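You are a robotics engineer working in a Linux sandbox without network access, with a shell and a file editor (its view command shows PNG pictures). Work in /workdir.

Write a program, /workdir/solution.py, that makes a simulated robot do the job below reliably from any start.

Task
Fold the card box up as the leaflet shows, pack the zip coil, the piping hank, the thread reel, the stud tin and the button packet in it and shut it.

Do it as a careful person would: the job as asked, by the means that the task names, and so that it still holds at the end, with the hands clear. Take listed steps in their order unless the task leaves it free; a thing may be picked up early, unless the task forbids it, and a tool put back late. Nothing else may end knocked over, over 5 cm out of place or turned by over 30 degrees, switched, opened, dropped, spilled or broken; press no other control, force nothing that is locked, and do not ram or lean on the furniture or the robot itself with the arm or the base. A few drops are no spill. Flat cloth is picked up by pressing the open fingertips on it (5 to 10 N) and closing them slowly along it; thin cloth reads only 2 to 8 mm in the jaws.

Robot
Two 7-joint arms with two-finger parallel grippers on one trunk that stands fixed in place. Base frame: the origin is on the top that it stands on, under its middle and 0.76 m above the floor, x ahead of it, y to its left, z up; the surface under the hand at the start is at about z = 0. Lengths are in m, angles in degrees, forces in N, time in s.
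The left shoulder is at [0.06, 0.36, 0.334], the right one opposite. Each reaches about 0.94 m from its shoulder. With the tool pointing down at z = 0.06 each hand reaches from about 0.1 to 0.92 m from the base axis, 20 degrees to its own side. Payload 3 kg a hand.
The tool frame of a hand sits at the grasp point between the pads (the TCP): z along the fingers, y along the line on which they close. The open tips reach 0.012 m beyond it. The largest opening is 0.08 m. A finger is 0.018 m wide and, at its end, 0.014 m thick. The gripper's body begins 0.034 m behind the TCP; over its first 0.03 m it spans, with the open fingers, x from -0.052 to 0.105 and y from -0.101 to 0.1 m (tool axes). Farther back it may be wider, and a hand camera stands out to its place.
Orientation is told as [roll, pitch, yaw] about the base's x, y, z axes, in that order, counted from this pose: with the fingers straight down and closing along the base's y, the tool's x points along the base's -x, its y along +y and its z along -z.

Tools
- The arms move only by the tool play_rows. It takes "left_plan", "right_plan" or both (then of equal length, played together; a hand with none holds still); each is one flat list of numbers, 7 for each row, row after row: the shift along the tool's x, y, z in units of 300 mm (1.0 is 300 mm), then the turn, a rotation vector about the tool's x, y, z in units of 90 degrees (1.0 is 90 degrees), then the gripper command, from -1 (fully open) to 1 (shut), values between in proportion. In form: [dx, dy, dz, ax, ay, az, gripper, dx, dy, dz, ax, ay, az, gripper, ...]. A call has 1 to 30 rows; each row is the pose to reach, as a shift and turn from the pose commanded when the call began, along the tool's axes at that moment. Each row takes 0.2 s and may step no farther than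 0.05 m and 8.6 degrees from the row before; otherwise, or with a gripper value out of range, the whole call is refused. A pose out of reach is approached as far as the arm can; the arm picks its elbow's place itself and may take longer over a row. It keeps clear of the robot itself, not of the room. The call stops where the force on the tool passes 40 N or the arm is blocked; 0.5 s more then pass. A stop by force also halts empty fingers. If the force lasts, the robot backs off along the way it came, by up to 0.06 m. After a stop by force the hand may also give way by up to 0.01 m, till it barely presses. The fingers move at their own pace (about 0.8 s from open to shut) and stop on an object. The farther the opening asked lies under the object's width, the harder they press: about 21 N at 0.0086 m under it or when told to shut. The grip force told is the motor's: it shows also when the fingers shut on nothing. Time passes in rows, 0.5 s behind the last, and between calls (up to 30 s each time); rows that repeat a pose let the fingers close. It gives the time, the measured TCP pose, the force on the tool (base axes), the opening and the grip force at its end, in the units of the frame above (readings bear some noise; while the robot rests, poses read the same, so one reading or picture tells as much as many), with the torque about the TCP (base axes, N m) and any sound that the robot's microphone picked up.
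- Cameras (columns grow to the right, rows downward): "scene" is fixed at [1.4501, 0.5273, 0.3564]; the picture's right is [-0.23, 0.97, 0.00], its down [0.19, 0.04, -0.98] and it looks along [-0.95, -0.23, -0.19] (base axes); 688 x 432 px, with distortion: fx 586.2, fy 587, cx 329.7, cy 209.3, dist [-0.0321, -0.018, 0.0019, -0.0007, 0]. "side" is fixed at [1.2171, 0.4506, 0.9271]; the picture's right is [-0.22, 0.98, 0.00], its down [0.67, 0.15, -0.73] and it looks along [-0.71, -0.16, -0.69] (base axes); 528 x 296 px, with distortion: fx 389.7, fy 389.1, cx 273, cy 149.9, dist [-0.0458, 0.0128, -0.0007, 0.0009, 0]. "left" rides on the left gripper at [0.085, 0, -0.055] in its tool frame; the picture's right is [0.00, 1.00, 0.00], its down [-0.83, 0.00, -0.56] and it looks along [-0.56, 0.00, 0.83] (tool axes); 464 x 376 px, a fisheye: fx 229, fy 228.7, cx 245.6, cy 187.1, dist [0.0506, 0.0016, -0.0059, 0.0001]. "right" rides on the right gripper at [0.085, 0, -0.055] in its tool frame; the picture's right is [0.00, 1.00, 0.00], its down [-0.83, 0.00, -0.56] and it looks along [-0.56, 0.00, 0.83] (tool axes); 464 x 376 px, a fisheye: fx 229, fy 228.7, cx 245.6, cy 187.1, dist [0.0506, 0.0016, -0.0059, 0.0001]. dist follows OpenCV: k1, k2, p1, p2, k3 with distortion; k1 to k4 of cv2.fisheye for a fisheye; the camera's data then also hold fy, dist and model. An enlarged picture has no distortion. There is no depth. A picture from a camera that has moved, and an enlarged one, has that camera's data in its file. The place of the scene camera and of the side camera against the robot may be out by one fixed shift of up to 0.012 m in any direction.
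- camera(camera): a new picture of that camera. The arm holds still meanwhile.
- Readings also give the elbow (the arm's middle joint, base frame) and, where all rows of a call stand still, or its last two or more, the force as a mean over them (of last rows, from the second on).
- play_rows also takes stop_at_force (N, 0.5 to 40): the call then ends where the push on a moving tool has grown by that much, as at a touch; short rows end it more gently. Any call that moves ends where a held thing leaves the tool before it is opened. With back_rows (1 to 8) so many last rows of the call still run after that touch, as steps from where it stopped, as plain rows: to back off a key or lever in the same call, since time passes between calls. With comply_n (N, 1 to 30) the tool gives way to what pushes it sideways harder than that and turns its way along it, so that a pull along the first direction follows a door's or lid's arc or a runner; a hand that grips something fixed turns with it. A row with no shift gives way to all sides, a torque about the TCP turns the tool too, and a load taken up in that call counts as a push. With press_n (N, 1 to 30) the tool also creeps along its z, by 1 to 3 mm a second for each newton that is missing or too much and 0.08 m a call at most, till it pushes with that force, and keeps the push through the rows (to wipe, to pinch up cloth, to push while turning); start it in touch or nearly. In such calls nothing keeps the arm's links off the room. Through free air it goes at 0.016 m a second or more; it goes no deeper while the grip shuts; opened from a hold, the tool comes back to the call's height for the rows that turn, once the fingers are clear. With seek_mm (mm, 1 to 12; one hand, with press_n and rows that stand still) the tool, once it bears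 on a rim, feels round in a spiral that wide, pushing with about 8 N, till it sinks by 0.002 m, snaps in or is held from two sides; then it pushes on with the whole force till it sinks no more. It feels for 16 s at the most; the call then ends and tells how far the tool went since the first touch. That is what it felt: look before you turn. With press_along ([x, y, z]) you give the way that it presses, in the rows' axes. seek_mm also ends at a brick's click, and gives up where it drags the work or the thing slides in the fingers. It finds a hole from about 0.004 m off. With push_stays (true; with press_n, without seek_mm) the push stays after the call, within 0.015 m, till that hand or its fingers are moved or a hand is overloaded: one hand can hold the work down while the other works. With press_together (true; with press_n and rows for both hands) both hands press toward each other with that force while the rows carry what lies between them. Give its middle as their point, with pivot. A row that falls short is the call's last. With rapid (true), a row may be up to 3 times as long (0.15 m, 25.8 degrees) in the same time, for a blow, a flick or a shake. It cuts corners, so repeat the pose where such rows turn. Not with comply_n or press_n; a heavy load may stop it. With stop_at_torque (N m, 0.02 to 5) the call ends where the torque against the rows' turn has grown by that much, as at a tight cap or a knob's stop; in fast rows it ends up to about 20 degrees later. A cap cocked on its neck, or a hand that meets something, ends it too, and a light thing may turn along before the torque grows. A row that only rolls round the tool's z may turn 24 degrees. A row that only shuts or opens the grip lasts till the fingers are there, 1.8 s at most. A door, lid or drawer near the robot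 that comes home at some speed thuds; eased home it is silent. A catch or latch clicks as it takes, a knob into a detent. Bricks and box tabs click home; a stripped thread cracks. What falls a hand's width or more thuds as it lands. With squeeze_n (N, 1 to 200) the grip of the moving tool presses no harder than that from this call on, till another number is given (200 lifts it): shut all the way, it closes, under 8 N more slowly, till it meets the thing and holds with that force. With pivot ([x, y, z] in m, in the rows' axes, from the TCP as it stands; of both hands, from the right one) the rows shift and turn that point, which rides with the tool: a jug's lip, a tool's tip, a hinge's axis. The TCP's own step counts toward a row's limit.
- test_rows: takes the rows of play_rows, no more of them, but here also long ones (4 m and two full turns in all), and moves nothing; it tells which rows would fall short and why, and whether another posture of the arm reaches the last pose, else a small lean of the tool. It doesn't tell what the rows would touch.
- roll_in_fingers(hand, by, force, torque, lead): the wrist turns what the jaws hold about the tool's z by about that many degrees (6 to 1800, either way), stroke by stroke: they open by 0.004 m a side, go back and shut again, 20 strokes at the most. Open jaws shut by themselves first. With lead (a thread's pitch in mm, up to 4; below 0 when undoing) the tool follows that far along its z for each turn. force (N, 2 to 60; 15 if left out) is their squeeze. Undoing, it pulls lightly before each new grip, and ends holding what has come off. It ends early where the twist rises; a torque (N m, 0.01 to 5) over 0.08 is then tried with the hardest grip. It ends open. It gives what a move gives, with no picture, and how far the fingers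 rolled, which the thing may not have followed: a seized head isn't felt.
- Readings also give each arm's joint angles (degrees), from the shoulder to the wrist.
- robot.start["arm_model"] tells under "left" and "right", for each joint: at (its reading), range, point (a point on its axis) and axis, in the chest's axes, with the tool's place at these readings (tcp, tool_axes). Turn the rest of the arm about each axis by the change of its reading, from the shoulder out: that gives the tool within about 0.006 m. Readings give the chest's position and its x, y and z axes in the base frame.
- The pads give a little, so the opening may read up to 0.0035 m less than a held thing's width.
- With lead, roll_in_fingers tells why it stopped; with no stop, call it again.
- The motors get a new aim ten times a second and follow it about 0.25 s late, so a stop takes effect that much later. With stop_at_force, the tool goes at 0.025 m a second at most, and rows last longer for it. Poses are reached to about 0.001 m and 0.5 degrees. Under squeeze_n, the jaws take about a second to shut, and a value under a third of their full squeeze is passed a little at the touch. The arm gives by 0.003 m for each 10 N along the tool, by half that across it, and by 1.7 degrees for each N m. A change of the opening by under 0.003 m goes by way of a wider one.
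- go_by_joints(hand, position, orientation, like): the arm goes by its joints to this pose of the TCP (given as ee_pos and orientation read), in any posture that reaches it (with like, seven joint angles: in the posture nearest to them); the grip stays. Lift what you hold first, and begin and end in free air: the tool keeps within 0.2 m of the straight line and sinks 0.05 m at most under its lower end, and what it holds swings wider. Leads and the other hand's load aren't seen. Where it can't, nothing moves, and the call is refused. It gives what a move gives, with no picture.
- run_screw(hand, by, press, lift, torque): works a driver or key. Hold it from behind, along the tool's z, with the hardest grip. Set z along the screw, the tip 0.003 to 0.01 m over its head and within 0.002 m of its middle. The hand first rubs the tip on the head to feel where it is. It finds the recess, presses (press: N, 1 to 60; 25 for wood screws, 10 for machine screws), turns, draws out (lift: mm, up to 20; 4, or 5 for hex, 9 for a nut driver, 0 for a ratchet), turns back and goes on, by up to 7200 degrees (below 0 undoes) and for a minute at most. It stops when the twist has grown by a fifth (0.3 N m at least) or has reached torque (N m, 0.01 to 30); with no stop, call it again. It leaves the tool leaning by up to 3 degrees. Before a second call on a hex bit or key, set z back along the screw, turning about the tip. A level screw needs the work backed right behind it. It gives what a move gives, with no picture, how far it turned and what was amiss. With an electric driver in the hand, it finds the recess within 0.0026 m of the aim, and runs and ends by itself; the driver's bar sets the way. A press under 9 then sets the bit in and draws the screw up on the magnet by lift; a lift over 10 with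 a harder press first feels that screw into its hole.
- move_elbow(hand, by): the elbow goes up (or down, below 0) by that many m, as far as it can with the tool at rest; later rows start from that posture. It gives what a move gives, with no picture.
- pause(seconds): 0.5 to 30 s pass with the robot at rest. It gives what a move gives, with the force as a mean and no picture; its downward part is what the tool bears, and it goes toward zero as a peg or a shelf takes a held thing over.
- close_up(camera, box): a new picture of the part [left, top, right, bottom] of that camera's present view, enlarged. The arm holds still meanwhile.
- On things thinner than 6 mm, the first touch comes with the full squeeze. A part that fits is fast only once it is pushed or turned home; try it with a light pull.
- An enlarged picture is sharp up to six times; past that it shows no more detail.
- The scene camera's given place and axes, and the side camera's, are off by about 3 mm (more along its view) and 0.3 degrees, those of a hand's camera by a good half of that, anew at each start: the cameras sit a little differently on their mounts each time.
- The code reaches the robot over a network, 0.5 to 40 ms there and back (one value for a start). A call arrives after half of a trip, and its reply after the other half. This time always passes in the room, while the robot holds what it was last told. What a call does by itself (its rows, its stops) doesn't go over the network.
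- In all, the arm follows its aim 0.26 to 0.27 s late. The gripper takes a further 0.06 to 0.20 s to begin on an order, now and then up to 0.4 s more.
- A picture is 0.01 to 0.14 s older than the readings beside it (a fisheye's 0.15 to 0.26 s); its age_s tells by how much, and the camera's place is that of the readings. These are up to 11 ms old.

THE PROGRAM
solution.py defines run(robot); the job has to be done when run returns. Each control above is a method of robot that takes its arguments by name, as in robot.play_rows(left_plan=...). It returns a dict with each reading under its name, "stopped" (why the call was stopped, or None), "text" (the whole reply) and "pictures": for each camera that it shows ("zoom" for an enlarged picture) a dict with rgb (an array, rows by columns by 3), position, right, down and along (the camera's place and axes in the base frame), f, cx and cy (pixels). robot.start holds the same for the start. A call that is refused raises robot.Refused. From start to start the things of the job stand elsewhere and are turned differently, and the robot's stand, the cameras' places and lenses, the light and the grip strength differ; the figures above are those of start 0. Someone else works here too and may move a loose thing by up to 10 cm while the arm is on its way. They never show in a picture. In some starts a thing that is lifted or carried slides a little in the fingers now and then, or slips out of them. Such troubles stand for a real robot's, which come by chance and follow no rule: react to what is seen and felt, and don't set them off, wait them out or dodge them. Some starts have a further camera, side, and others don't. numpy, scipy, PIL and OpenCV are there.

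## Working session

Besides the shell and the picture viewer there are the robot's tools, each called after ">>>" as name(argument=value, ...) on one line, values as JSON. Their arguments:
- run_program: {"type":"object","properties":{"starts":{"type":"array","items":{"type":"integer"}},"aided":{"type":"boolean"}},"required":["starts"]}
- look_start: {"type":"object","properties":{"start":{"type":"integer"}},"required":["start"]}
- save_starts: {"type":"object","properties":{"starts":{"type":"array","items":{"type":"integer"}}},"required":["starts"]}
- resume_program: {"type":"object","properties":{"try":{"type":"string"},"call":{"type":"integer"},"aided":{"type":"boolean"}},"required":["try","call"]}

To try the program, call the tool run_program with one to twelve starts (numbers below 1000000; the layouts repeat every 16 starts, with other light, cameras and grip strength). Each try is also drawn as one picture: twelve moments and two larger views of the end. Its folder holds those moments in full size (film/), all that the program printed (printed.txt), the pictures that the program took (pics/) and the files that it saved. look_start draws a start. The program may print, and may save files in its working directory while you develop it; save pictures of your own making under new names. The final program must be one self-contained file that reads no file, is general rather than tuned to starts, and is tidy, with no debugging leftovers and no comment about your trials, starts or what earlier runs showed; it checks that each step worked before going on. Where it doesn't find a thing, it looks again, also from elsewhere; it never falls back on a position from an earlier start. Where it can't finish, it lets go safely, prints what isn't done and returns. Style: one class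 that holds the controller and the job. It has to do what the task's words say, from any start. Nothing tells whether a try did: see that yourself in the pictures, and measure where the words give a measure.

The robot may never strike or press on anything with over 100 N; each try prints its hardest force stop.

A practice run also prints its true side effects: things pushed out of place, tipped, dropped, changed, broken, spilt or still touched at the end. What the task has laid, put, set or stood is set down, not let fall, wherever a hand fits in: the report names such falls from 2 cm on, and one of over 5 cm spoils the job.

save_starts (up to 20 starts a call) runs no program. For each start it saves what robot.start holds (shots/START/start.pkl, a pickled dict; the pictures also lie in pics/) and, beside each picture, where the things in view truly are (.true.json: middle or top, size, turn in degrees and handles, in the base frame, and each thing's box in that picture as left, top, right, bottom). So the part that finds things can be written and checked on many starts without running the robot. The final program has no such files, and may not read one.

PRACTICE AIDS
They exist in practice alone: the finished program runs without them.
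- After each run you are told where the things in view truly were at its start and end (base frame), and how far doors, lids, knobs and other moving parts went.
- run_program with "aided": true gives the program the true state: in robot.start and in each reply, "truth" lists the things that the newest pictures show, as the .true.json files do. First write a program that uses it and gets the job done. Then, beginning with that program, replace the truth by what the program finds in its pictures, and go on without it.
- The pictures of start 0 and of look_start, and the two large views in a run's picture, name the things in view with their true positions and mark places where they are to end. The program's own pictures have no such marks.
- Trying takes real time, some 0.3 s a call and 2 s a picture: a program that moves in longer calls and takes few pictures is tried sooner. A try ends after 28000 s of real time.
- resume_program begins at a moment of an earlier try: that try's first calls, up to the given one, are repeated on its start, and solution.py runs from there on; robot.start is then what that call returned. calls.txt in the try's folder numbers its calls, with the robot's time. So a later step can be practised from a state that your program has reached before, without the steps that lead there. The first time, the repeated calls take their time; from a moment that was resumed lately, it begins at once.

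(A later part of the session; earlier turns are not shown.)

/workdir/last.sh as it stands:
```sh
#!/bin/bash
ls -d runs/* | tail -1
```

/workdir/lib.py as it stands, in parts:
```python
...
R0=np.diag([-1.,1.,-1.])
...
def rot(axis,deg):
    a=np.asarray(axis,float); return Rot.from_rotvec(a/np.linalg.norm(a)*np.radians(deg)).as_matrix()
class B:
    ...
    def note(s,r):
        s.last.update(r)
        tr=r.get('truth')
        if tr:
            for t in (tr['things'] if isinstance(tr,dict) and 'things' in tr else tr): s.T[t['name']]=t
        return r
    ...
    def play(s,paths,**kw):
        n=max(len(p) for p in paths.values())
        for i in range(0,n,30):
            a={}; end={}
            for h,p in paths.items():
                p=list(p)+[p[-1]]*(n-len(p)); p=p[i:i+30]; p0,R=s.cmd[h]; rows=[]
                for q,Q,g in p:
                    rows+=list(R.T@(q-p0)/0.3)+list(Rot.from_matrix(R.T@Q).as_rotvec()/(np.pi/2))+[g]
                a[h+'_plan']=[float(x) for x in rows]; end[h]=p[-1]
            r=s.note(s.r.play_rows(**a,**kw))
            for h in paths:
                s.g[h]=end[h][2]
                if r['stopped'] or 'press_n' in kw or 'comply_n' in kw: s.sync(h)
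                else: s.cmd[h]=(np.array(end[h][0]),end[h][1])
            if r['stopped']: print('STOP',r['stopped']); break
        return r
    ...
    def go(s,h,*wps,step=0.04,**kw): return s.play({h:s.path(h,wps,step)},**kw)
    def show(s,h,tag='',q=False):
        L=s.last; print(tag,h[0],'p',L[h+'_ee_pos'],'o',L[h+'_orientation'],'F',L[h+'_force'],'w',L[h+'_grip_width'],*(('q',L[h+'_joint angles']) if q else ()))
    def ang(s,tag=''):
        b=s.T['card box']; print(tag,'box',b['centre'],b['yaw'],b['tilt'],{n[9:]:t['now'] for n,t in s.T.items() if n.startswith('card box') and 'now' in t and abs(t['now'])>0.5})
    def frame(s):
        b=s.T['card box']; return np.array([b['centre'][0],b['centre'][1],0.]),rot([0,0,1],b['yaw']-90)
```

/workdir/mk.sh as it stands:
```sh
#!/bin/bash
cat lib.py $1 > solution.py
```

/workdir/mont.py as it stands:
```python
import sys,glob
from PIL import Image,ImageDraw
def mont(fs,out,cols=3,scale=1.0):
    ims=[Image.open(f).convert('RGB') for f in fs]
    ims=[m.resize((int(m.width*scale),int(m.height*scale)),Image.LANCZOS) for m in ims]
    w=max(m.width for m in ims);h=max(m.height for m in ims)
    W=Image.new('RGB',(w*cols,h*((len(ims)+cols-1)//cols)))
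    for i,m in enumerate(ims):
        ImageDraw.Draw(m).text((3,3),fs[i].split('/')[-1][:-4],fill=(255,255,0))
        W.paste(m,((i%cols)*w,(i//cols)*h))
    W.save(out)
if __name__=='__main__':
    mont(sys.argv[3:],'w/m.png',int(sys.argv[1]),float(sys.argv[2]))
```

>>> run_program(starts=[4,0], aided=true)

```text
start 4: the program ran to its end; ended at 17 s after 12 calls; force stops 0; side effects: none; picture: runs/005_start4/film.png
truly, at the start (base frame, m): card box middle [0.279, 0.179, 0.002], turned 112.0 degrees; zip coil middle [0.6, 0.366, 0.017], turned -175.0 degrees; card box inside top [0.278, 0.178, 0.003], turned 112.0 degrees; piping hank middle [0.607, 0.276, 0.016], turned -175.0 degrees; thread reel middle [0.527, 0.32, 0.018], turned -175.0 degrees; stud tin middle [0.538, 0.211, 0.015], turned -175.0 degrees; button packet middle [0.615, 0.182, 0.016], turned -175.0 degrees; card box right front ear middle [0.335, 0.34, 0.002], turned to -0.0 degrees (shut 90.0, open 0.0); card box inner wall middle [0.439, 0.245, 0.002], turned to -0.0 degrees (shut 90.0, open 0.0); card box wall top middle [0.412, 0.233, 0.002], turned to -0.0 degrees (shut 90.0, open 0.0); card box front wall middle [0.384, 0.222, 0.002], turned to -0.0 degrees (shut 90.0, open 0.0); card box right side middle [0.231, 0.297, 0.002], turned to 0.0 degrees (shut 90.0, open 0.0); leaflet middle [0.391, -0.145, 0.133], turned 172.0 degrees; card box left front ear middle [0.432, 0.103, 0.002], turned to -0.0 degrees (shut 90.0, open 0.0); notions tray middle [0.571, 0.274, 0.006], turned -175.0 degrees; iron heat dial middle [0.92, -0.035, 0.087], turned to 0.0 degrees (shut 0.0, open 270.0)
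truly, at the end (base frame, m): card box middle [0.291, 0.182, 0.002], turned 111.0 degrees; zip coil middle [0.603, 0.367, 0.017], turned -173.0 degrees; card box inside top [0.29, 0.181, 0.003], turned 111.0 degrees; piping hank middle [0.613, 0.278, 0.016], turned -173.0 degrees; thread reel middle [0.532, 0.319, 0.018], turned -173.0 degrees; stud tin middle [0.546, 0.21, 0.015], turned -173.0 degrees; button packet middle [0.624, 0.184, 0.016], turned -173.0 degrees; card box front wall middle [0.397, 0.222, 0.002], turned to 0.0 degrees (shut 90.0, open 0.0); card box wall top middle [0.425, 0.232, 0.002], turned to -0.0 degrees (shut 90.0, open 0.0); card box inner wall middle [0.453, 0.243, 0.002], turned to -0.0 degrees (shut 90.0, open 0.0); card box left front ear middle [0.442, 0.102, 0.002], turned to 0.0 degrees (shut 90.0, open 0.0); card box left side middle [0.337, 0.062, 0.002], turned to 0.0 degrees (shut 90.0, open 0.0); card box right front ear middle [0.351, 0.341, 0.002], turned to 0.0 degrees (shut 90.0, open 0.0); card box right side middle [0.246, 0.301, 0.002], turned to 0.0 degrees (shut 90.0, open 0.0); card box back wall middle [0.185, 0.141, 0.002], turned to 0.0 degrees (shut 90.0, open 0.0); card box left back ear middle [0.231, 0.022, 0.002], turned to 0.0 degrees (shut 90.0, open 0.0)
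truly, parts that move: card box right front ear turns from 90 (shut) to 0 (open) degrees: -0 at the start, -0 to -0 on the way, 0 at the end; card box inner wall turns from 90 (shut) to 0 (open) degrees: -0 at the start, -0 to -0 on the way, -0 at the end; card box wall top turns from 90 (shut) to 0 (open) degrees: -0 at the start, -0 to -0 on the way, -0 at the end; card box front wall turns from 90 (shut) to 0 (open) degrees: -0 at the start, -0 to 0.1 on the way, 0 at the end; card box right side turns from 90 (shut) to 0 (open) degrees: 0 at the start, 0 to 0 on the way, 0 at the end; card box left front ear turns from 90 (shut) to 0 (open) degrees: -0 at the start, -0 to -0 on the way, 0 at the end; iron heat dial turns from 0 (shut) to 270 (open) degrees: 0 at the start, 0 to 0 on the way, 0 at the end; card box left side turns from 90 (shut) to 0 (open) degrees: 0 at the start, 0 to 0 on the way, 0 at the end
 r p [0.3255, 0.1959, 0.0206] o [-0.2, 0.1, 60.0] F [1.6, -1.4, -0.7] w 0.0
STOP stopped in row 6 (right hand): the force on the tool changed by as much as was asked; the commanded pose now lies on the row's line, as far along as the tool got
touch r p [0.3256, 0.1979, 0.0151] o [-0.2, 0.1, 59.9] F [-0.2, -0.7, -0.8] w 0.0
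 r p [0.3256, 0.1979, 0.0152] o [-0.2, 0.1, 59.9] F [-0.6, -0.3, 0.3] w 0.0
drag r p [0.326, 0.1975, 0.0151] o [-0.1, 0.0, 60.0] F [-1.0, 1.7, 2.1] w 0.0
 box [0.28, 0.179, 0.002] 112.0 0 {}
drag r p [0.3282, 0.1978, 0.0153] o [-0.2, 0.1, 59.9] F [-0.2, -0.5, 0.5] w 0.0
 box [0.281, 0.179, 0.002] 112.0 0 {}
drag r p [0.3292, 0.1978, 0.0153] o [-0.1, 0.0, 60.0] F [-1.4, 0.0, 3.3] w 0.0
 box [0.281, 0.179, 0.002] 112.0 0 {}
drag r p [0.3328, 0.1979, 0.0154] o [-0.1, 0.1, 60.0] F [-1.3, -0.5, 3.1] w 0.0
 box [0.283, 0.18, 0.002] 112.0 0 {}
drag r p [0.3381, 0.1979, 0.0153] o [-0.1, 0.1, 60.0] F [-2.5, -1.0, 4.0] w 0.0
 box [0.285, 0.18, 0.002] 112.0 0 {}
drag r p [0.3439, 0.1981, 0.0154] o [-0.1, 0.0, 60.0] F [-0.7, -0.6, 2.0] w 0.0
 box [0.288, 0.181, 0.002] 111.0 0 {}
drag r p [0.35, 0.198, 0.0153] o [-0.1, 0.0, 59.9] F [-0.6, 0.9, 2.8] w 0.0
 box [0.291, 0.182, 0.002] 111.0 0 {}
 box [0.291, 0.182, 0.002] 111.0 0 {}

start 0: the program ran to its end; ended at 16 s after 12 calls; force stops 0; side effects: none; picture: runs/005_start0/film.png
truly, at the start (base frame, m): card box middle [0.252, 0.255, 0.002], turned 87.0 degrees; zip coil middle [0.609, 0.349, 0.017], turned 171.0 degrees; card box inside top [0.251, 0.255, 0.003], turned 87.0 degrees; piping hank middle [0.595, 0.26, 0.016], turned 171.0 degrees; thread reel middle [0.528, 0.322, 0.018], turned 171.0 degrees; stud tin middle [0.512, 0.213, 0.015], turned 171.0 degrees; button packet middle [0.58, 0.166, 0.016], turned 171.0 degrees; card box right front ear middle [0.371, 0.377, 0.002], turned to -0.0 degrees (shut 90.0, open 0.0); card box right side middle [0.258, 0.383, 0.002], turned to 0.0 degrees (shut 90.0, open 0.0); card box left front ear middle [0.359, 0.122, 0.002], turned to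 -0.0 degrees (shut 90.0, open 0.0); card box inner wall middle [0.425, 0.247, 0.002], turned to -0.0 degrees (shut 90.0, open 0.0); card box wall top middle [0.395, 0.248, 0.002], turned to -0.0 degrees (shut 90.0, open 0.0); card box front wall middle [0.366, 0.249, 0.002], turned to -0.0 degrees (shut 90.0, open 0.0); leaflet middle [0.301, -0.117, 0.133], turned 172.0 degrees; notions tray middle [0.559, 0.266, 0.006], turned 171.0 degrees; card box right back ear middle [0.146, 0.388, 0.002], turned to 0.0 degrees (shut 90.0, open 0.0)
truly, at the end (base frame, m): card box middle [0.266, 0.257, 0.002], turned 87.0 degrees; zip coil middle [0.609, 0.349, 0.017], turned 171.0 degrees; card box inside top [0.265, 0.257, 0.003], turned 87.0 degrees; piping hank middle [0.595, 0.26, 0.016], turned 171.0 degrees; thread reel middle [0.528, 0.322, 0.018], turned 171.0 degrees; stud tin middle [0.512, 0.213, 0.015], turned 171.0 degrees; button packet middle [0.58, 0.166, 0.016], turned 171.0 degrees; card box front wall middle [0.379, 0.252, 0.002], turned to 0.0 degrees (shut 90.0, open 0.0); card box wall top middle [0.409, 0.251, 0.002], turned to -0.0 degrees (shut 90.0, open 0.0); card box inner wall middle [0.439, 0.249, 0.002], turned to -0.0 degrees (shut 90.0, open 0.0); card box left front ear middle [0.373, 0.124, 0.002], turned to 0.0 degrees (shut 90.0, open 0.0); card box left side middle [0.26, 0.129, 0.002], turned to 0.0 degrees (shut 90.0, open 0.0); card box right front ear middle [0.385, 0.38, 0.002], turned to 0.0 degrees (shut 90.0, open 0.0); card box right side middle [0.272, 0.385, 0.002], turned to 0.0 degrees (shut 90.0, open 0.0); card box back wall middle [0.153, 0.262, 0.002], turned to 0.0 degrees (shut 90.0, open 0.0); card box left back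 ear middle [0.148, 0.135, 0.002], turned to 0.0 degrees (shut 90.0, open 0.0)
truly, parts that move: card box right front ear turns from 90 (shut) to 0 (open) degrees: -0 at the start, -0 to -0 on the way, 0 at the end; card box right side turns from 90 (shut) to 0 (open) degrees: 0 at the start, 0 to 0 on the way, 0 at the end; card box left front ear turns from 90 (shut) to 0 (open) degrees: -0 at the start, -0 to -0 on the way, 0 at the end; card box inner wall turns from 90 (shut) to 0 (open) degrees: -0 at the start, -0 to -0 on the way, -0 at the end; card box wall top turns from 90 (shut) to 0 (open) degrees: -0 at the start, -0 to -0 on the way, -0 at the end; card box front wall turns from 90 (shut) to 0 (open) degrees: -0 at the start, -0 to -0 on the way, 0 at the end; card box right back ear turns from 90 (shut) to 0 (open) degrees: 0 at the start, 0 to 0 on the way, 0 at the end; card box left side turns from 90 (shut) to 0 (open) degrees: 0 at the start, 0 to 0 on the way, 0 at the end
 r p [0.3027, 0.2497, 0.0262] o [-0.1, 0.0, 59.8] F [-0.2, 0.4, 0.6] w 0.0
STOP stopped in row 6 (right hand): the force on the tool changed by as much as was asked; the commanded pose now lies on the row's line, as far along as the tool got
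touch r p [0.3014, 0.2521, 0.0154] o [-0.1, 0.0, 59.8] F [0.1, -1.0, 0.7] w 0.0
 r p [0.3015, 0.2523, 0.0154] o [-0.1, 0.0, 59.8] F [-0.1, -1.0, 2.7] w 0.0
drag r p [0.3021, 0.2519, 0.0153] o [0.0, 0.0, 59.9] F [-1.2, 0.2, 3.6] w 0.0
 box [0.253, 0.255, 0.002] 87.0 0 {}
drag r p [0.3035, 0.2524, 0.0153] o [0.0, 0.0, 59.9] F [-1.1, -0.4, 2.5] w 0.0
 box [0.254, 0.255, 0.002] 87.0 0 {}
drag r p [0.3071, 0.2526, 0.0153] o [-0.1, 0.0, 59.9] F [-0.1, 0.2, 0.9] w 0.0
 box [0.255, 0.256, 0.002] 87.0 0 {}
drag r p [0.3104, 0.2523, 0.0153] o [-0.1, 0.0, 59.9] F [-1.2, 0.1, 3.0] w 0.0
 box [0.257, 0.256, 0.002] 87.0 0 {}
drag r p [0.3151, 0.2527, 0.0154] o [0.0, 0.0, 59.8] F [-2.1, -0.6, 5.7] w 0.0
 box [0.26, 0.256, 0.002] 87.0 0 {}
drag r p [0.3203, 0.252, 0.0152] o [-0.1, 0.1, 59.8] F [-1.2, -1.4, 4.3] w 0.0
 box [0.262, 0.257, 0.002] 87.0 0 {}
drag r p [0.3269, 0.252, 0.0153] o [0.0, 0.1, 59.8] F [-2.0, -0.7, 4.6] w 0.0
 box [0.266, 0.257, 0.002] 87.0 0 {}
 box [0.266, 0.257, 0.002] 87.0 0 {}
```

```bash
cd /workdir; cat > e.py <<'E'
def gw(w): return 1-2*w/0.08
def run(robot):
    b=B(robot); h='right'
    c,F=b.frame()
    P=lambda u,v,z: c+F@np.array([u,v,z])
    b.go('left',([0.35,0.65,0.4],None))
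    w=0.066
    v=0.0985+w/2-0.004
    hinge=P(0.03,0.1015,0.0015); ax=F[:,0]
    R=rot(ax,-2.0)@F@R0
    b.go(h,(b.cmd[h][0]*[1,1,0]+[0,0,0.35],None,gw(w)),(P(0.03,v,0.3),R),(P(0.03,v,0.03),))
    b.go(h,(P(0.03,v,0.018),),step=0.004); b.show(h,'above',True)
    b.go(h,(P(0.03,v,0.0132),),step=0.002); b.show(h,'down'); b.ang()
    p=b.cmd[h][0]
    b.go(h,(p,None,1),squeeze_n=5); b.show(h,'sq'); b.ang()
    b.note(robot.pause(seconds=1)); b.show(h,'pause'); b.ang()
    b.note(robot.close_up(camera='scene',box=[370,150,500,280]))
    for a in (5,10,15,20):
        Q=rot(ax,a)
        b.go(h,(hinge+Q@(p-hinge),Q@R)); b.show(h,a); b.ang()
    b.note(robot.close_up(camera='scene',box=[370,150,500,280]))
E
./mk.sh e.py
```

```text
(no output)
```

>>> run_program(starts=[4], aided=true)

```text
start 4: the program ran to its end; ended at 17 s after 12 calls; force stops 0; side effects: none; picture: runs/006_start4/film.png
truly, at the start (base frame, m): card box middle [0.279, 0.179, 0.002], turned 112.0 degrees; zip coil middle [0.6, 0.366, 0.017], turned -175.0 degrees; card box inside top [0.278, 0.178, 0.003], turned 112.0 degrees; piping hank middle [0.607, 0.276, 0.016], turned -175.0 degrees; thread reel middle [0.527, 0.32, 0.018], turned -175.0 degrees; stud tin middle [0.538, 0.211, 0.015], turned -175.0 degrees; button packet middle [0.615, 0.182, 0.016], turned -175.0 degrees; card box right front ear middle [0.335, 0.34, 0.002], turned to -0.0 degrees (shut 90.0, open 0.0); card box inner wall middle [0.439, 0.245, 0.002], turned to -0.0 degrees (shut 90.0, open 0.0); card box wall top middle [0.412, 0.233, 0.002], turned to -0.0 degrees (shut 90.0, open 0.0); card box front wall middle [0.384, 0.222, 0.002], turned to -0.0 degrees (shut 90.0, open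 0.0); card box right side middle [0.231, 0.297, 0.002], turned to 0.0 degrees (shut 90.0, open 0.0); leaflet middle [0.391, -0.145, 0.133], turned 172.0 degrees; card box left front ear middle [0.432, 0.103, 0.002], turned to -0.0 degrees (shut 90.0, open 0.0); notions tray middle [0.571, 0.274, 0.006], turned -175.0 degrees; iron heat dial middle [0.92, -0.035, 0.087], turned to 0.0 degrees (shut 0.0, open 270.0)
truly, at the end (base frame, m): card box middle [0.279, 0.179, 0.002], turned 112.0 degrees; zip coil middle [0.6, 0.366, 0.017], turned -175.0 degrees; card box inside top [0.278, 0.178, 0.003], turned 112.0 degrees; piping hank middle [0.607, 0.276, 0.016], turned -175.0 degrees; thread reel middle [0.527, 0.32, 0.018], turned -175.0 degrees; stud tin middle [0.538, 0.211, 0.015], turned -175.0 degrees; button packet middle [0.615, 0.182, 0.016], turned -175.0 degrees; card box right side middle [0.231, 0.297, 0.002], turned to 0.0 degrees (shut 90.0, open 0.0); card box right front ear middle [0.335, 0.34, 0.002], turned to -0.0 degrees (shut 90.0, open 0.0); card box front wall middle [0.384, 0.222, 0.002], turned to -0.0 degrees (shut 90.0, open 0.0); card box right back ear middle [0.127, 0.254, 0.002], turned to 0.0 degrees (shut 90.0, open 0.0); card box wall top middle [0.412, 0.233, 0.002], turned to -0.0 degrees (shut 90.0, open 0.0); card box inner wall middle [0.439, 0.245, 0.002], turned to -0.0 degrees (shut 90.0, open 0.0); card box back wall middle [0.175, 0.136, 0.002], turned to -0.0 degrees (shut 90.0, open 0.0); card box left side middle [0.328, 0.06, 0.002], turned to 0.0 degrees (shut 90.0, open 0.0); card box left front ear middle [0.432, 0.103, 0.002], turned to -0.0 degrees (shut 90.0, open 0.0)
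truly, parts that move: card box right front ear turns from 90 (shut) to 0 (open) degrees: -0 at the start, -0 to -0 on the way, -0 at the end; card box inner wall turns from 90 (shut) to 0 (open) degrees: -0 at the start, -0 to -0 on the way, -0 at the end; card box wall top turns from 90 (shut) to 0 (open) degrees: -0 at the start, -0 to -0 on the way, -0 at the end; card box front wall turns from 90 (shut) to 0 (open) degrees: -0 at the start, -0 to -0 on the way, -0 at the end; card box right side turns from 90 (shut) to 0 (open) degrees: 0 at the start, 0 to 0 on the way, 0 at the end; card box left front ear turns from 90 (shut) to 0 (open) degrees: -0 at the start, -0 to -0 on the way, -0 at the end; iron heat dial turns from 0 (shut) to 270 (open) degrees: 0 at the start, 0 to 0 on the way, 0 at the end; card box left side turns from 90 (shut) to 0 (open) degrees: 0 at the start, 0 to 0 on the way, 0 at the end
above r p [0.2644, 0.3044, 0.2956] o [-2.0, 0.0, 21.6] F [-0.1, -0.7, -1.2] w 0.0658 q [57.8, 30.5, 20.0, 82.4, -11.9, 70.7, 57.9]
down r p [0.2642, 0.3041, 0.2943] o [-2.0, 0.0, 21.6] F [-0.5, -0.2, 0.1] w 0.0658
 box [0.279, 0.179, 0.002] 112.0 0 {}
sq r p [0.2642, 0.3043, 0.2936] o [-2.0, 0.0, 21.6] F [0.6, 0.1, 0.8] w 0.0
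 box [0.279, 0.179, 0.002] 112.0 0 {}
pause r p [0.2642, 0.3043, 0.2936] o [-2.0, 0.0, 21.6] F [-0.1, -0.4, -0.1] w 0.0
 box [0.279, 0.179, 0.002] 112.0 0 {}
5 r p [0.2658, 0.3027, 0.2968] o [3.1, 0.1, 21.7] F [0.0, 0.1, 0.0] w 0.0
 box [0.279, 0.179, 0.002] 112.0 0 {}
10 r p [0.2659, 0.3013, 0.2988] o [7.9, 0.1, 21.8] F [1.3, 0.4, 0.3] w 0.0
 box [0.279, 0.179, 0.002] 112.0 0 {}
15 r p [0.2669, 0.3, 0.3011] o [12.9, 0.0, 21.7] F [-0.6, 1.3, -0.5] w 0.0
 box [0.279, 0.179, 0.002] 112.0 0 {}
20 r p [0.2672, 0.2983, 0.3031] o [18.0, -0.3, 21.8] F [0.0, -0.2, 0.2] w 0.0
 box [0.279, 0.179, 0.002] 112.0 0 {}
```

```bash
cd /workdir; d=$(./last.sh); python3 mont.py 2 1 $d/pics/*zoom.png
```

```text
(no output)
```

View /workdir/w/m.png

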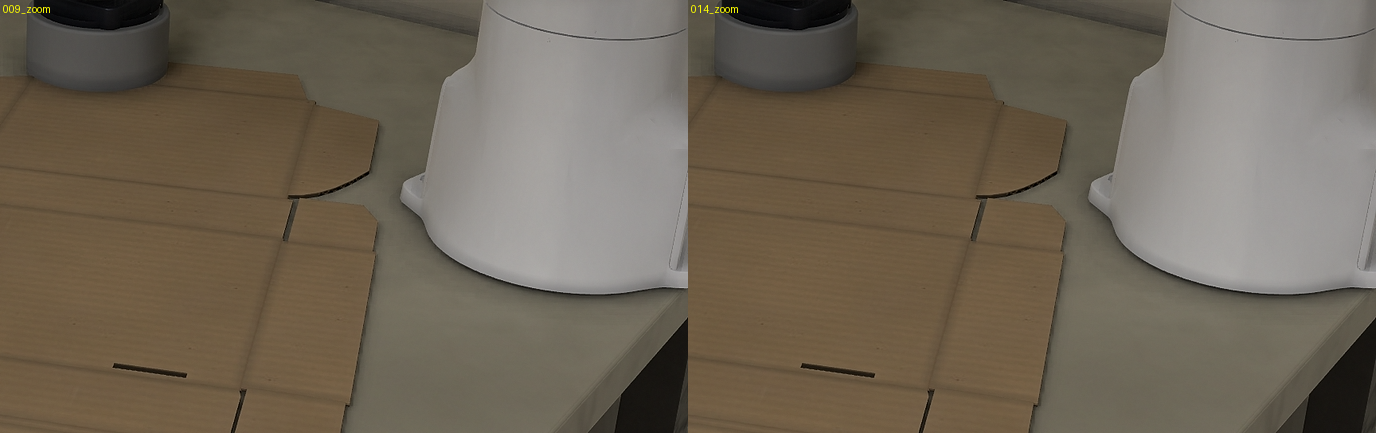

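```bash
cd /workdir; cat >> lib.py <<'E'
    def test(s,h,*wps):
        p0,R=s.cmd[h]; rows=[]
        for q,Q in wps:
            rows+=list(R.T@(np.array(q)-p0)/0.3)+list(Rot.from_matrix(R.T@Q).as_rotvec()/(np.pi/2))+[s.g[h]]
        return s.r.test_rows(**{h+'_plan':[float(x) for x in rows]})
def gw(w): return 1-2*w/0.08
def short(r): return ' | '.join(l for l in r['text'].split('\n') if not l.startswith(('left_','right_','chest','time')))
E
cat > e.py <<'E'
def run(robot):
    b=B(robot); h='right'
    c,F=b.frame()
    P=lambda u,v,z: c+F@np.array([u,v,z])
    r=b.go('left',([0.35,0.65,0.4],None)); b.show('left','',True)
    w=0.066
    v=0.0985+w/2-0.004
    hinge=P(0.03,0.1015,0.0015); ax=F[:,0]
    R=rot(ax,-2.0)@F@R0
    r=b.go(h,(b.cmd[h][0]*[1,1,0]+[0,0,0.35],None,gw(w)),(P(0.03,v,0.3),R)); print(short(r)); b.show(h,'',True)
    t=time.time()
    r=b.test(h,(P(0.03,v,0.2),R),(P(0.03,v,0.1),R),(P(0.03,v,0.013),R)); print(time.time()-t,r['text'],r.keys())
    r=b.go(h,(P(0.03,v,0.03),));print(short(r)); b.show(h,'',True)
    b.note(robot.camera(camera='scene'))
    b.note(robot.camera(camera='side'))
E
./mk.sh e.py
```

```text
(no output)
```

>>> run_program(starts=[4])

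```text
start 4: the program crashed; ended at 0 s after 0 calls; force stops 0; side effects: none; picture: runs/007_start4/film.png
truly, at the start (base frame, m): card box middle [0.279, 0.179, 0.002], turned 112.0 degrees; zip coil middle [0.6, 0.366, 0.017], turned -175.0 degrees; card box inside top [0.278, 0.178, 0.003], turned 112.0 degrees; piping hank middle [0.607, 0.276, 0.016], turned -175.0 degrees; thread reel middle [0.527, 0.32, 0.018], turned -175.0 degrees; stud tin middle [0.538, 0.211, 0.015], turned -175.0 degrees; button packet middle [0.615, 0.182, 0.016], turned -175.0 degrees; card box right front ear middle [0.335, 0.34, 0.002], turned to -0.0 degrees (shut 90.0, open 0.0); card box inner wall middle [0.439, 0.245, 0.002], turned to -0.0 degrees (shut 90.0, open 0.0); card box wall top middle [0.412, 0.233, 0.002], turned to -0.0 degrees (shut 90.0, open 0.0); card box front wall middle [0.384, 0.222, 0.002], turned to -0.0 degrees (shut 90.0, open 0.0); card box right side middle [0.231, 0.297, 0.002], turned to 0.0 degrees (shut 90.0, open 0.0); leaflet middle [0.391, -0.145, 0.133], turned 172.0 degrees; card box left front ear middle [0.432, 0.103, 0.002], turned to -0.0 degrees (shut 90.0, open 0.0); notions tray middle [0.571, 0.274, 0.006], turned -175.0 degrees; iron heat dial middle [0.92, -0.035, 0.087], turned to 0.0 degrees (shut 0.0, open 270.0)
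truly, at the end (base frame, m): card box middle [0.279, 0.179, 0.002], turned 112.0 degrees; zip coil middle [0.6, 0.366, 0.017], turned -175.0 degrees; card box inside top [0.278, 0.178, 0.003], turned 112.0 degrees; piping hank middle [0.607, 0.276, 0.016], turned -175.0 degrees; thread reel middle [0.527, 0.32, 0.018], turned -175.0 degrees; stud tin middle [0.538, 0.211, 0.015], turned -175.0 degrees; button packet middle [0.615, 0.182, 0.016], turned -175.0 degrees; card box right front ear middle [0.335, 0.34, 0.002], turned to -0.0 degrees (shut 90.0, open 0.0); card box inner wall middle [0.439, 0.245, 0.002], turned to -0.0 degrees (shut 90.0, open 0.0); card box wall top middle [0.412, 0.233, 0.002], turned to -0.0 degrees (shut 90.0, open 0.0); card box front wall middle [0.384, 0.222, 0.002], turned to -0.0 degrees (shut 90.0, open 0.0); card box right side middle [0.231, 0.297, 0.002], turned to 0.0 degrees (shut 90.0, open 0.0); leaflet middle [0.391, -0.145, 0.133], turned 172.0 degrees; card box left front ear middle [0.432, 0.103, 0.002], turned to -0.0 degrees (shut 90.0, open 0.0); notions tray middle [0.571, 0.274, 0.006], turned -175.0 degrees; iron heat dial middle [0.92, -0.035, 0.087], turned to 0.0 degrees (shut 0.0, open 270.0)
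truly, parts that move: card box right front ear turns from 90 (shut) to 0 (open) degrees: -0 at the start, -0 to -0 on the way, -0 at the end; card box inner wall turns from 90 (shut) to 0 (open) degrees: -0 at the start, -0 to -0 on the way, -0 at the end; card box wall top turns from 90 (shut) to 0 (open) degrees: -0 at the start, -0 to -0 on the way, -0 at the end; card box front wall turns from 90 (shut) to 0 (open) degrees: -0 at the start, -0 to -0 on the way, -0 at the end; card box right side turns from 90 (shut) to 0 (open) degrees: 0 at the start, 0 to 0 on the way, 0 at the end; card box left front ear turns from 90 (shut) to 0 (open) degrees: -0 at the start, -0 to -0 on the way, -0 at the end; iron heat dial turns from 0 (shut) to 270 (open) degrees: 0 at the start, 0 to 0 on the way, 0 at the end
Traceback (most recent call last):
  File "solution.py", line 65, in run
    c,F=b.frame()
        ~~~~~~~^^
  File "solution.py", line 55, in frame
    b=s.T['card box']; return np.array([b['centre'][0],b['centre'][1],0.]),rot([0,0,1],b['yaw']-90)
      ~~~^^^^^^^^^^^^
KeyError: 'card box'
```

>>> run_program(starts=[4], aided=true)

```text
start 4: the program ran to its end; ended at 6 s after 6 calls; force stops 0; side effects: none; picture: runs/008_start4/film.png
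truly, at the start (base frame, m): card box middle [0.279, 0.179, 0.002], turned 112.0 degrees; zip coil middle [0.6, 0.366, 0.017], turned -175.0 degrees; card box inside top [0.278, 0.178, 0.003], turned 112.0 degrees; piping hank middle [0.607, 0.276, 0.016], turned -175.0 degrees; thread reel middle [0.527, 0.32, 0.018], turned -175.0 degrees; stud tin middle [0.538, 0.211, 0.015], turned -175.0 degrees; button packet middle [0.615, 0.182, 0.016], turned -175.0 degrees; card box right front ear middle [0.335, 0.34, 0.002], turned to -0.0 degrees (shut 90.0, open 0.0); card box inner wall middle [0.439, 0.245, 0.002], turned to -0.0 degrees (shut 90.0, open 0.0); card box wall top middle [0.412, 0.233, 0.002], turned to -0.0 degrees (shut 90.0, open 0.0); card box front wall middle [0.384, 0.222, 0.002], turned to -0.0 degrees (shut 90.0, open 0.0); card box right side middle [0.231, 0.297, 0.002], turned to 0.0 degrees (shut 90.0, open 0.0); leaflet middle [0.391, -0.145, 0.133], turned 172.0 degrees; card box left front ear middle [0.432, 0.103, 0.002], turned to -0.0 degrees (shut 90.0, open 0.0); notions tray middle [0.571, 0.274, 0.006], turned -175.0 degrees; iron heat dial middle [0.92, -0.035, 0.087], turned to 0.0 degrees (shut 0.0, open 270.0)
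truly, at the end (base frame, m): card box middle [0.279, 0.179, 0.002], turned 112.0 degrees; zip coil middle [0.6, 0.366, 0.017], turned -175.0 degrees; card box inside top [0.278, 0.178, 0.003], turned 112.0 degrees; piping hank middle [0.607, 0.276, 0.016], turned -175.0 degrees; thread reel middle [0.527, 0.32, 0.018], turned -175.0 degrees; stud tin middle [0.538, 0.211, 0.015], turned -175.0 degrees; button packet middle [0.615, 0.182, 0.016], turned -175.0 degrees; card box right side middle [0.231, 0.297, 0.002], turned to 0.0 degrees (shut 90.0, open 0.0); card box right front ear middle [0.335, 0.34, 0.002], turned to -0.0 degrees (shut 90.0, open 0.0); card box front wall middle [0.384, 0.222, 0.002], turned to -0.0 degrees (shut 90.0, open 0.0); card box right back ear middle [0.127, 0.254, 0.002], turned to 0.0 degrees (shut 90.0, open 0.0); card box wall top middle [0.412, 0.233, 0.002], turned to -0.0 degrees (shut 90.0, open 0.0); card box inner wall middle [0.439, 0.245, 0.002], turned to -0.0 degrees (shut 90.0, open 0.0); card box back wall middle [0.175, 0.136, 0.002], turned to -0.0 degrees (shut 90.0, open 0.0); card box left side middle [0.328, 0.06, 0.002], turned to 0.0 degrees (shut 90.0, open 0.0); card box right lid wing middle [0.027, 0.202, 0.002], turned to 0.0 degrees (shut 90.0, open 0.0)
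truly, parts that move: card box right front ear turns from 90 (shut) to 0 (open) degrees: -0 at the start, -0 to -0 on the way, -0 at the end; card box inner wall turns from 90 (shut) to 0 (open) degrees: -0 at the start, -0 to -0 on the way, -0 at the end; card box wall top turns from 90 (shut) to 0 (open) degrees: -0 at the start, -0 to -0 on the way, -0 at the end; card box front wall turns from 90 (shut) to 0 (open) degrees: -0 at the start, -0 to -0 on the way, -0 at the end; card box right side turns from 90 (shut) to 0 (open) degrees: 0 at the start, 0 to 0 on the way, 0 at the end; card box left front ear turns from 90 (shut) to 0 (open) degrees: -0 at the start, -0 to -0 on the way, -0 at the end; iron heat dial turns from 0 (shut) to 270 (open) degrees: 0 at the start, 0 to 0 on the way, 0 at the end; card box left side turns from 90 (shut) to 0 (open) degrees: 0 at the start, 0 to 0 on the way, 0 at the end
 l p [0.3506, 0.65, 0.4011] o [-0.1, 0.0, 0.0] F [0.2, 0.2, 0.6] w 0.0801 q [-23.6, -28.1, -18.3, 135.1, -8.8, 72.0, -37.1]
right hand out of reach, approached as far as the arm can: row 15 (row 15: the arm would meet the other arm; short by 0.007 m and 0.0 degrees) | right joints allow a turn about the tool's z of: [0.0, -280.0]
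 r p [0.2634, 0.3046, 0.2994] o [-2.1, 0.1, 21.7] F [1.5, -1.2, -0.6] w 0.066 q [57.9, 30.5, 20.1, 81.8, -11.8, 71.4, 57.8]
1.1479005813598633 right hand would fall short: row 1, 2, 3 (row 1: the arm would meet the other arm; short by 0.096 m and 0.0 degrees; another posture of the arm reaches the last pose) dict_keys(['stopped', 'text', 'right hand would fall short', 'truth', 'pictures'])
right hand out of reach, approached as far as the arm can: row 1 (row 1: the arm would meet the other arm; short by 0.036 m and 0.0 degrees) | right joints allow a turn about the tool's z of: [0.0, -280.0]
 r p [0.2641, 0.3046, 0.2968] o [-2.0, 0.1, 21.7] F [-0.1, -0.7, -1.2] w 0.066 q [57.8, 30.5, 20.1, 82.2, -11.7, 71.0, 57.8]
```

```bash
cd /workdir; d=$(./last.sh); python3 mont.py 2 1 $(ls $d/pics/*.png | tail -2)
```

```text
(no output)
```

View /workdir/w/m.png

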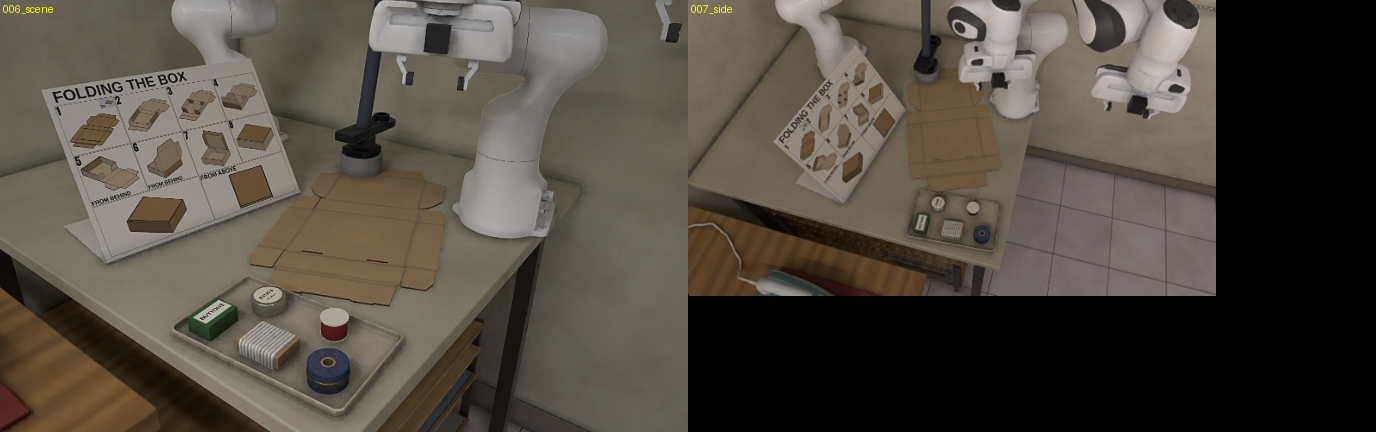

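```bash
cd /workdir; python3 - <<'E'
s=open('lib.py').read()
s=s.replace("            if r['stopped']: print('STOP',r['stopped']); break","            for l in r['text'].split('\\n'):\n                if 'out of reach' in l or 'heard' in l or 'sound' in l: print('!!',l[:200])\n            if r['stopped']: print('STOP',r['stopped'][:90]); break")
s+='''def yawR(d): return rot([0,0,1],d)@R0
'''
open('lib.py','w').write(s)
E
cat > e.py <<'E'
def run(robot):
    b=B(robot); h='right'
    c,F=b.frame()
    P=lambda u,v,z: c+F@np.array([u,v,z])
    b.go('left',([0.2,0.75,0.4],yawR(45)))
    w=0.066
    v=0.0985+w/2-0.004
    u=0.06
    hinge=P(u,0.1015,0.0015); ax=F[:,0]
    R=rot(ax,-2.0)@F@yawR(180)
    b.go(h,(b.cmd[h][0]*[1,1,0]+[0,0,0.35],None,gw(w)),([0.42,0.2,0.33],yawR(100)),([0.4,0.28,0.2],R),(P(u,v,0.03),))
    b.go(h,(P(u,v,0.018),),step=0.004); b.show(h,'above',True)
    b.go(h,(P(u,v,0.0132),),step=0.002); b.show(h,'down'); b.ang()
    p=b.cmd[h][0]
    b.go(h,(p,None,1),squeeze_n=5); b.show(h,'sq'); b.ang()
    b.note(robot.pause(seconds=1)); b.show(h,'pause'); b.ang()
    b.note(robot.close_up(camera='scene',box=[340,180,480,300]))
    for a in (5,10,15,20):
        Q=rot(ax,a)
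        b.go(h,(hinge+Q@(p-hinge),Q@R)); b.show(h,a); b.ang()
    b.note(robot.close_up(camera='scene',box=[340,180,480,300]))
E
./mk.sh e.py
```

```text
(no output)
```

>>> run_program(starts=[4], aided=true)

```text
start 4: the program ran to its end; ended at 23 s after 13 calls; force stops 0; side effects: none; picture: runs/009_start4/film.png
truly, at the start (base frame, m): card box middle [0.279, 0.179, 0.002], turned 112.0 degrees; zip coil middle [0.6, 0.366, 0.017], turned -175.0 degrees; card box inside top [0.278, 0.178, 0.003], turned 112.0 degrees; piping hank middle [0.607, 0.276, 0.016], turned -175.0 degrees; thread reel middle [0.527, 0.32, 0.018], turned -175.0 degrees; stud tin middle [0.538, 0.211, 0.015], turned -175.0 degrees; button packet middle [0.615, 0.182, 0.016], turned -175.0 degrees; card box right front ear middle [0.335, 0.34, 0.002], turned to -0.0 degrees (shut 90.0, open 0.0); card box inner wall middle [0.439, 0.245, 0.002], turned to -0.0 degrees (shut 90.0, open 0.0); card box wall top middle [0.412, 0.233, 0.002], turned to -0.0 degrees (shut 90.0, open 0.0); card box front wall middle [0.384, 0.222, 0.002], turned to -0.0 degrees (shut 90.0, open 0.0); card box right side middle [0.231, 0.297, 0.002], turned to 0.0 degrees (shut 90.0, open 0.0); leaflet middle [0.391, -0.145, 0.133], turned 172.0 degrees; card box left front ear middle [0.432, 0.103, 0.002], turned to -0.0 degrees (shut 90.0, open 0.0); notions tray middle [0.571, 0.274, 0.006], turned -175.0 degrees; iron heat dial middle [0.92, -0.035, 0.087], turned to 0.0 degrees (shut 0.0, open 270.0)
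truly, at the end (base frame, m): card box middle [0.285, 0.156, 0.002], turned 109.0 degrees; zip coil middle [0.6, 0.366, 0.017], turned -175.0 degrees; card box inside top [0.283, 0.156, 0.003], turned 109.0 degrees; piping hank middle [0.607, 0.276, 0.016], turned -175.0 degrees; thread reel middle [0.527, 0.32, 0.018], turned -175.0 degrees; stud tin middle [0.538, 0.211, 0.015], turned -175.0 degrees; button packet middle [0.615, 0.182, 0.016], turned -175.0 degrees; card box right side middle [0.243, 0.278, 0.002], turned to -0.0 degrees (shut 90.0, open 0.0); card box right front ear middle [0.349, 0.314, 0.002], turned to 0.9 degrees (shut 90.0, open 0.0); card box front wall middle [0.392, 0.193, 0.002], turned to 0.0 degrees (shut 90.0, open 0.0); card box right back ear middle [0.137, 0.241, 0.002], turned to 0.1 degrees (shut 90.0, open 0.0); card box wall top middle [0.42, 0.203, 0.002], turned to -0.0 degrees (shut 90.0, open 0.0); card box inner wall middle [0.448, 0.212, 0.002], turned to -0.0 degrees (shut 90.0, open 0.0); card box back wall middle [0.177, 0.119, 0.002], turned to -0.0 degrees (shut 90.0, open 0.0); card box right lid wing middle [0.034, 0.194, 0.002], turned to 0.0 degrees (shut 90.0, open 0.0); card box left side middle [0.326, 0.035, 0.002], turned to -0.0 degrees (shut 90.0, open 0.0)
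truly, parts that move: card box right front ear turns from 90 (shut) to 0 (open) degrees: -0 at the start, -0 to 0.9 on the way, 0.9 at the end; card box inner wall turns from 90 (shut) to 0 (open) degrees: -0 at the start, -0 to -0 on the way, -0 at the end; card box wall top turns from 90 (shut) to 0 (open) degrees: -0 at the start, -0 to -0 on the way, -0 at the end; card box front wall turns from 90 (shut) to 0 (open) degrees: -0 at the start, -0 to -0 on the way, 0 at the end; card box right side turns from 90 (shut) to 0 (open) degrees: 0 at the start, -0.1 to 0 on the way, -0 at the end; card box left front ear turns from 90 (shut) to 0 (open) degrees: -0 at the start, -0 to -0 on the way, 0 at the end; iron heat dial turns from 0 (shut) to 270 (open) degrees: 0 at the start, 0 to 0 on the way, 0 at the end; card box left side turns from 90 (shut) to 0 (open) degrees: 0 at the start, 0 to 0 on the way, -0 at the end
above r p [0.2863, 0.3199, 0.0185] o [2.1, 0.0, -158.0] F [0.5, -0.4, 0.2] w 0.0657 q [48.9, 61.2, 30.5, 78.5, -36.5, 51.9, -111.9]
down r p [0.2872, 0.3192, 0.0141] o [2.1, 0.0, -158.0] F [0.6, -0.9, 1.0] w 0.0657
 box [0.279, 0.179, 0.002] 112.0 0 {}
sq r p [0.2865, 0.3199, 0.0151] o [2.0, -0.1, -158.2] F [0.0, -0.6, 5.3] w 0.0
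 box [0.284, 0.158, 0.002] 109.0 0 {'right front ear': 0.9}
pause r p [0.2865, 0.3199, 0.0151] o [2.0, -0.1, -158.2] F [0.0, 0.5, 5.4] w 0.0
 box [0.284, 0.158, 0.002] 109.0 0 {'right front ear': 0.9}
5 r p [0.288, 0.3173, 0.0158] o [-2.9, 0.1, -158.2] F [0.8, 1.1, 1.4] w 0.0
 box [0.285, 0.156, 0.002] 109.0 0 {'right front ear': 0.9}
10 r p [0.2875, 0.3169, 0.0172] o [-7.9, -0.1, -158.1] F [0.2, -0.7, -0.6] w 0.0
 box [0.285, 0.156, 0.002] 109.0 0 {'right front ear': 0.9}
15 r p [0.2878, 0.3157, 0.0198] o [-12.8, 0.0, -158.0] F [0.3, -0.3, 0.0] w 0.0
 box [0.285, 0.156, 0.002] 109.0 0 {'right front ear': 0.9}
20 r p [0.2885, 0.3138, 0.0212] o [-18.1, 0.2, -158.1] F [-0.2, -0.9, -1.1] w 0.0
 box [0.285, 0.156, 0.002] 109.0 0 {'right front ear': 0.9}
```

```bash
cd /workdir; d=$(./last.sh); python3 mont.py 2 0.8 $d/pics/*zoom.png
```

```text
(no output)
```

View /workdir/w/m.png

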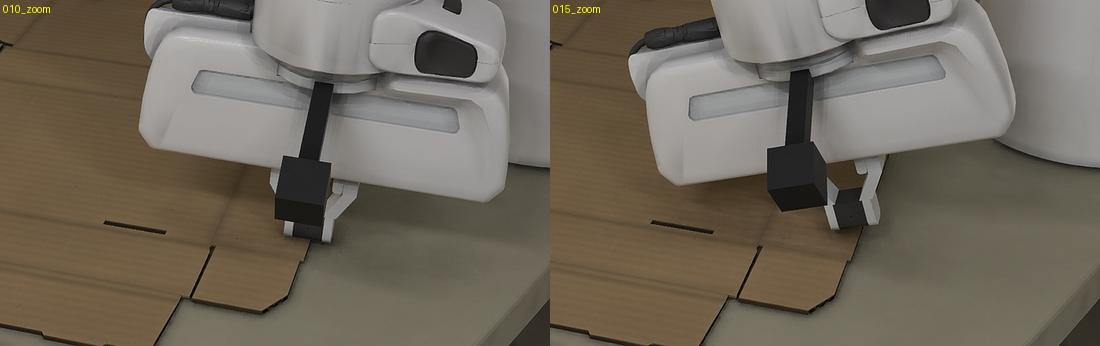

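```bash
cd /workdir; cat > e.py <<'E'
def run(robot):
    b=B(robot); h='right'
    c,F=b.frame()
    P=lambda u,v,z: c+F@np.array([u,v,z])
    b.go('left',([0.2,0.75,0.4],yawR(45)))
    w=0.076
    v=0.1545+0.003-w/2
    u=0.06
    ax=F[:,0]
    R=rot(ax,-1.3)@F@yawR(180)
    b.go(h,(b.cmd[h][0]*[1,1,0]+[0,0,0.35],None,gw(w)),([0.42,0.2,0.33],yawR(100)),([0.4,0.28,0.2],R),(P(u,v,0.03),))
    b.go(h,(P(u,v,0.018),),step=0.004); b.show(h,'above',True)
    b.go(h,(P(u,v,0.0115),),step=0.002); b.show(h,'down'); b.ang()
    p=b.cmd[h][0]
    b.go(h,(p,None,gw(0.066)),squeeze_n=4); b.show(h,'sq'); b.ang()
    b.note(robot.pause(seconds=1)); b.show(h,'pause'); b.ang()
    b.note(robot.close_up(camera='scene',box=[340,180,480,300]))
    hinge=P(u,v-0.035-0.012,0.003-0.003)
    for a in (3,6,10,15,20,25):
        Q=rot(ax,a)
        b.go(h,(hinge+Q@(p-hinge),Q@R,gw(0.066-a*0.0002))); b.show(h,a); b.ang()
    b.note(robot.close_up(camera='scene',box=[340,180,480,300]))
E
./mk.sh e.py
```

```text
(no output)
```

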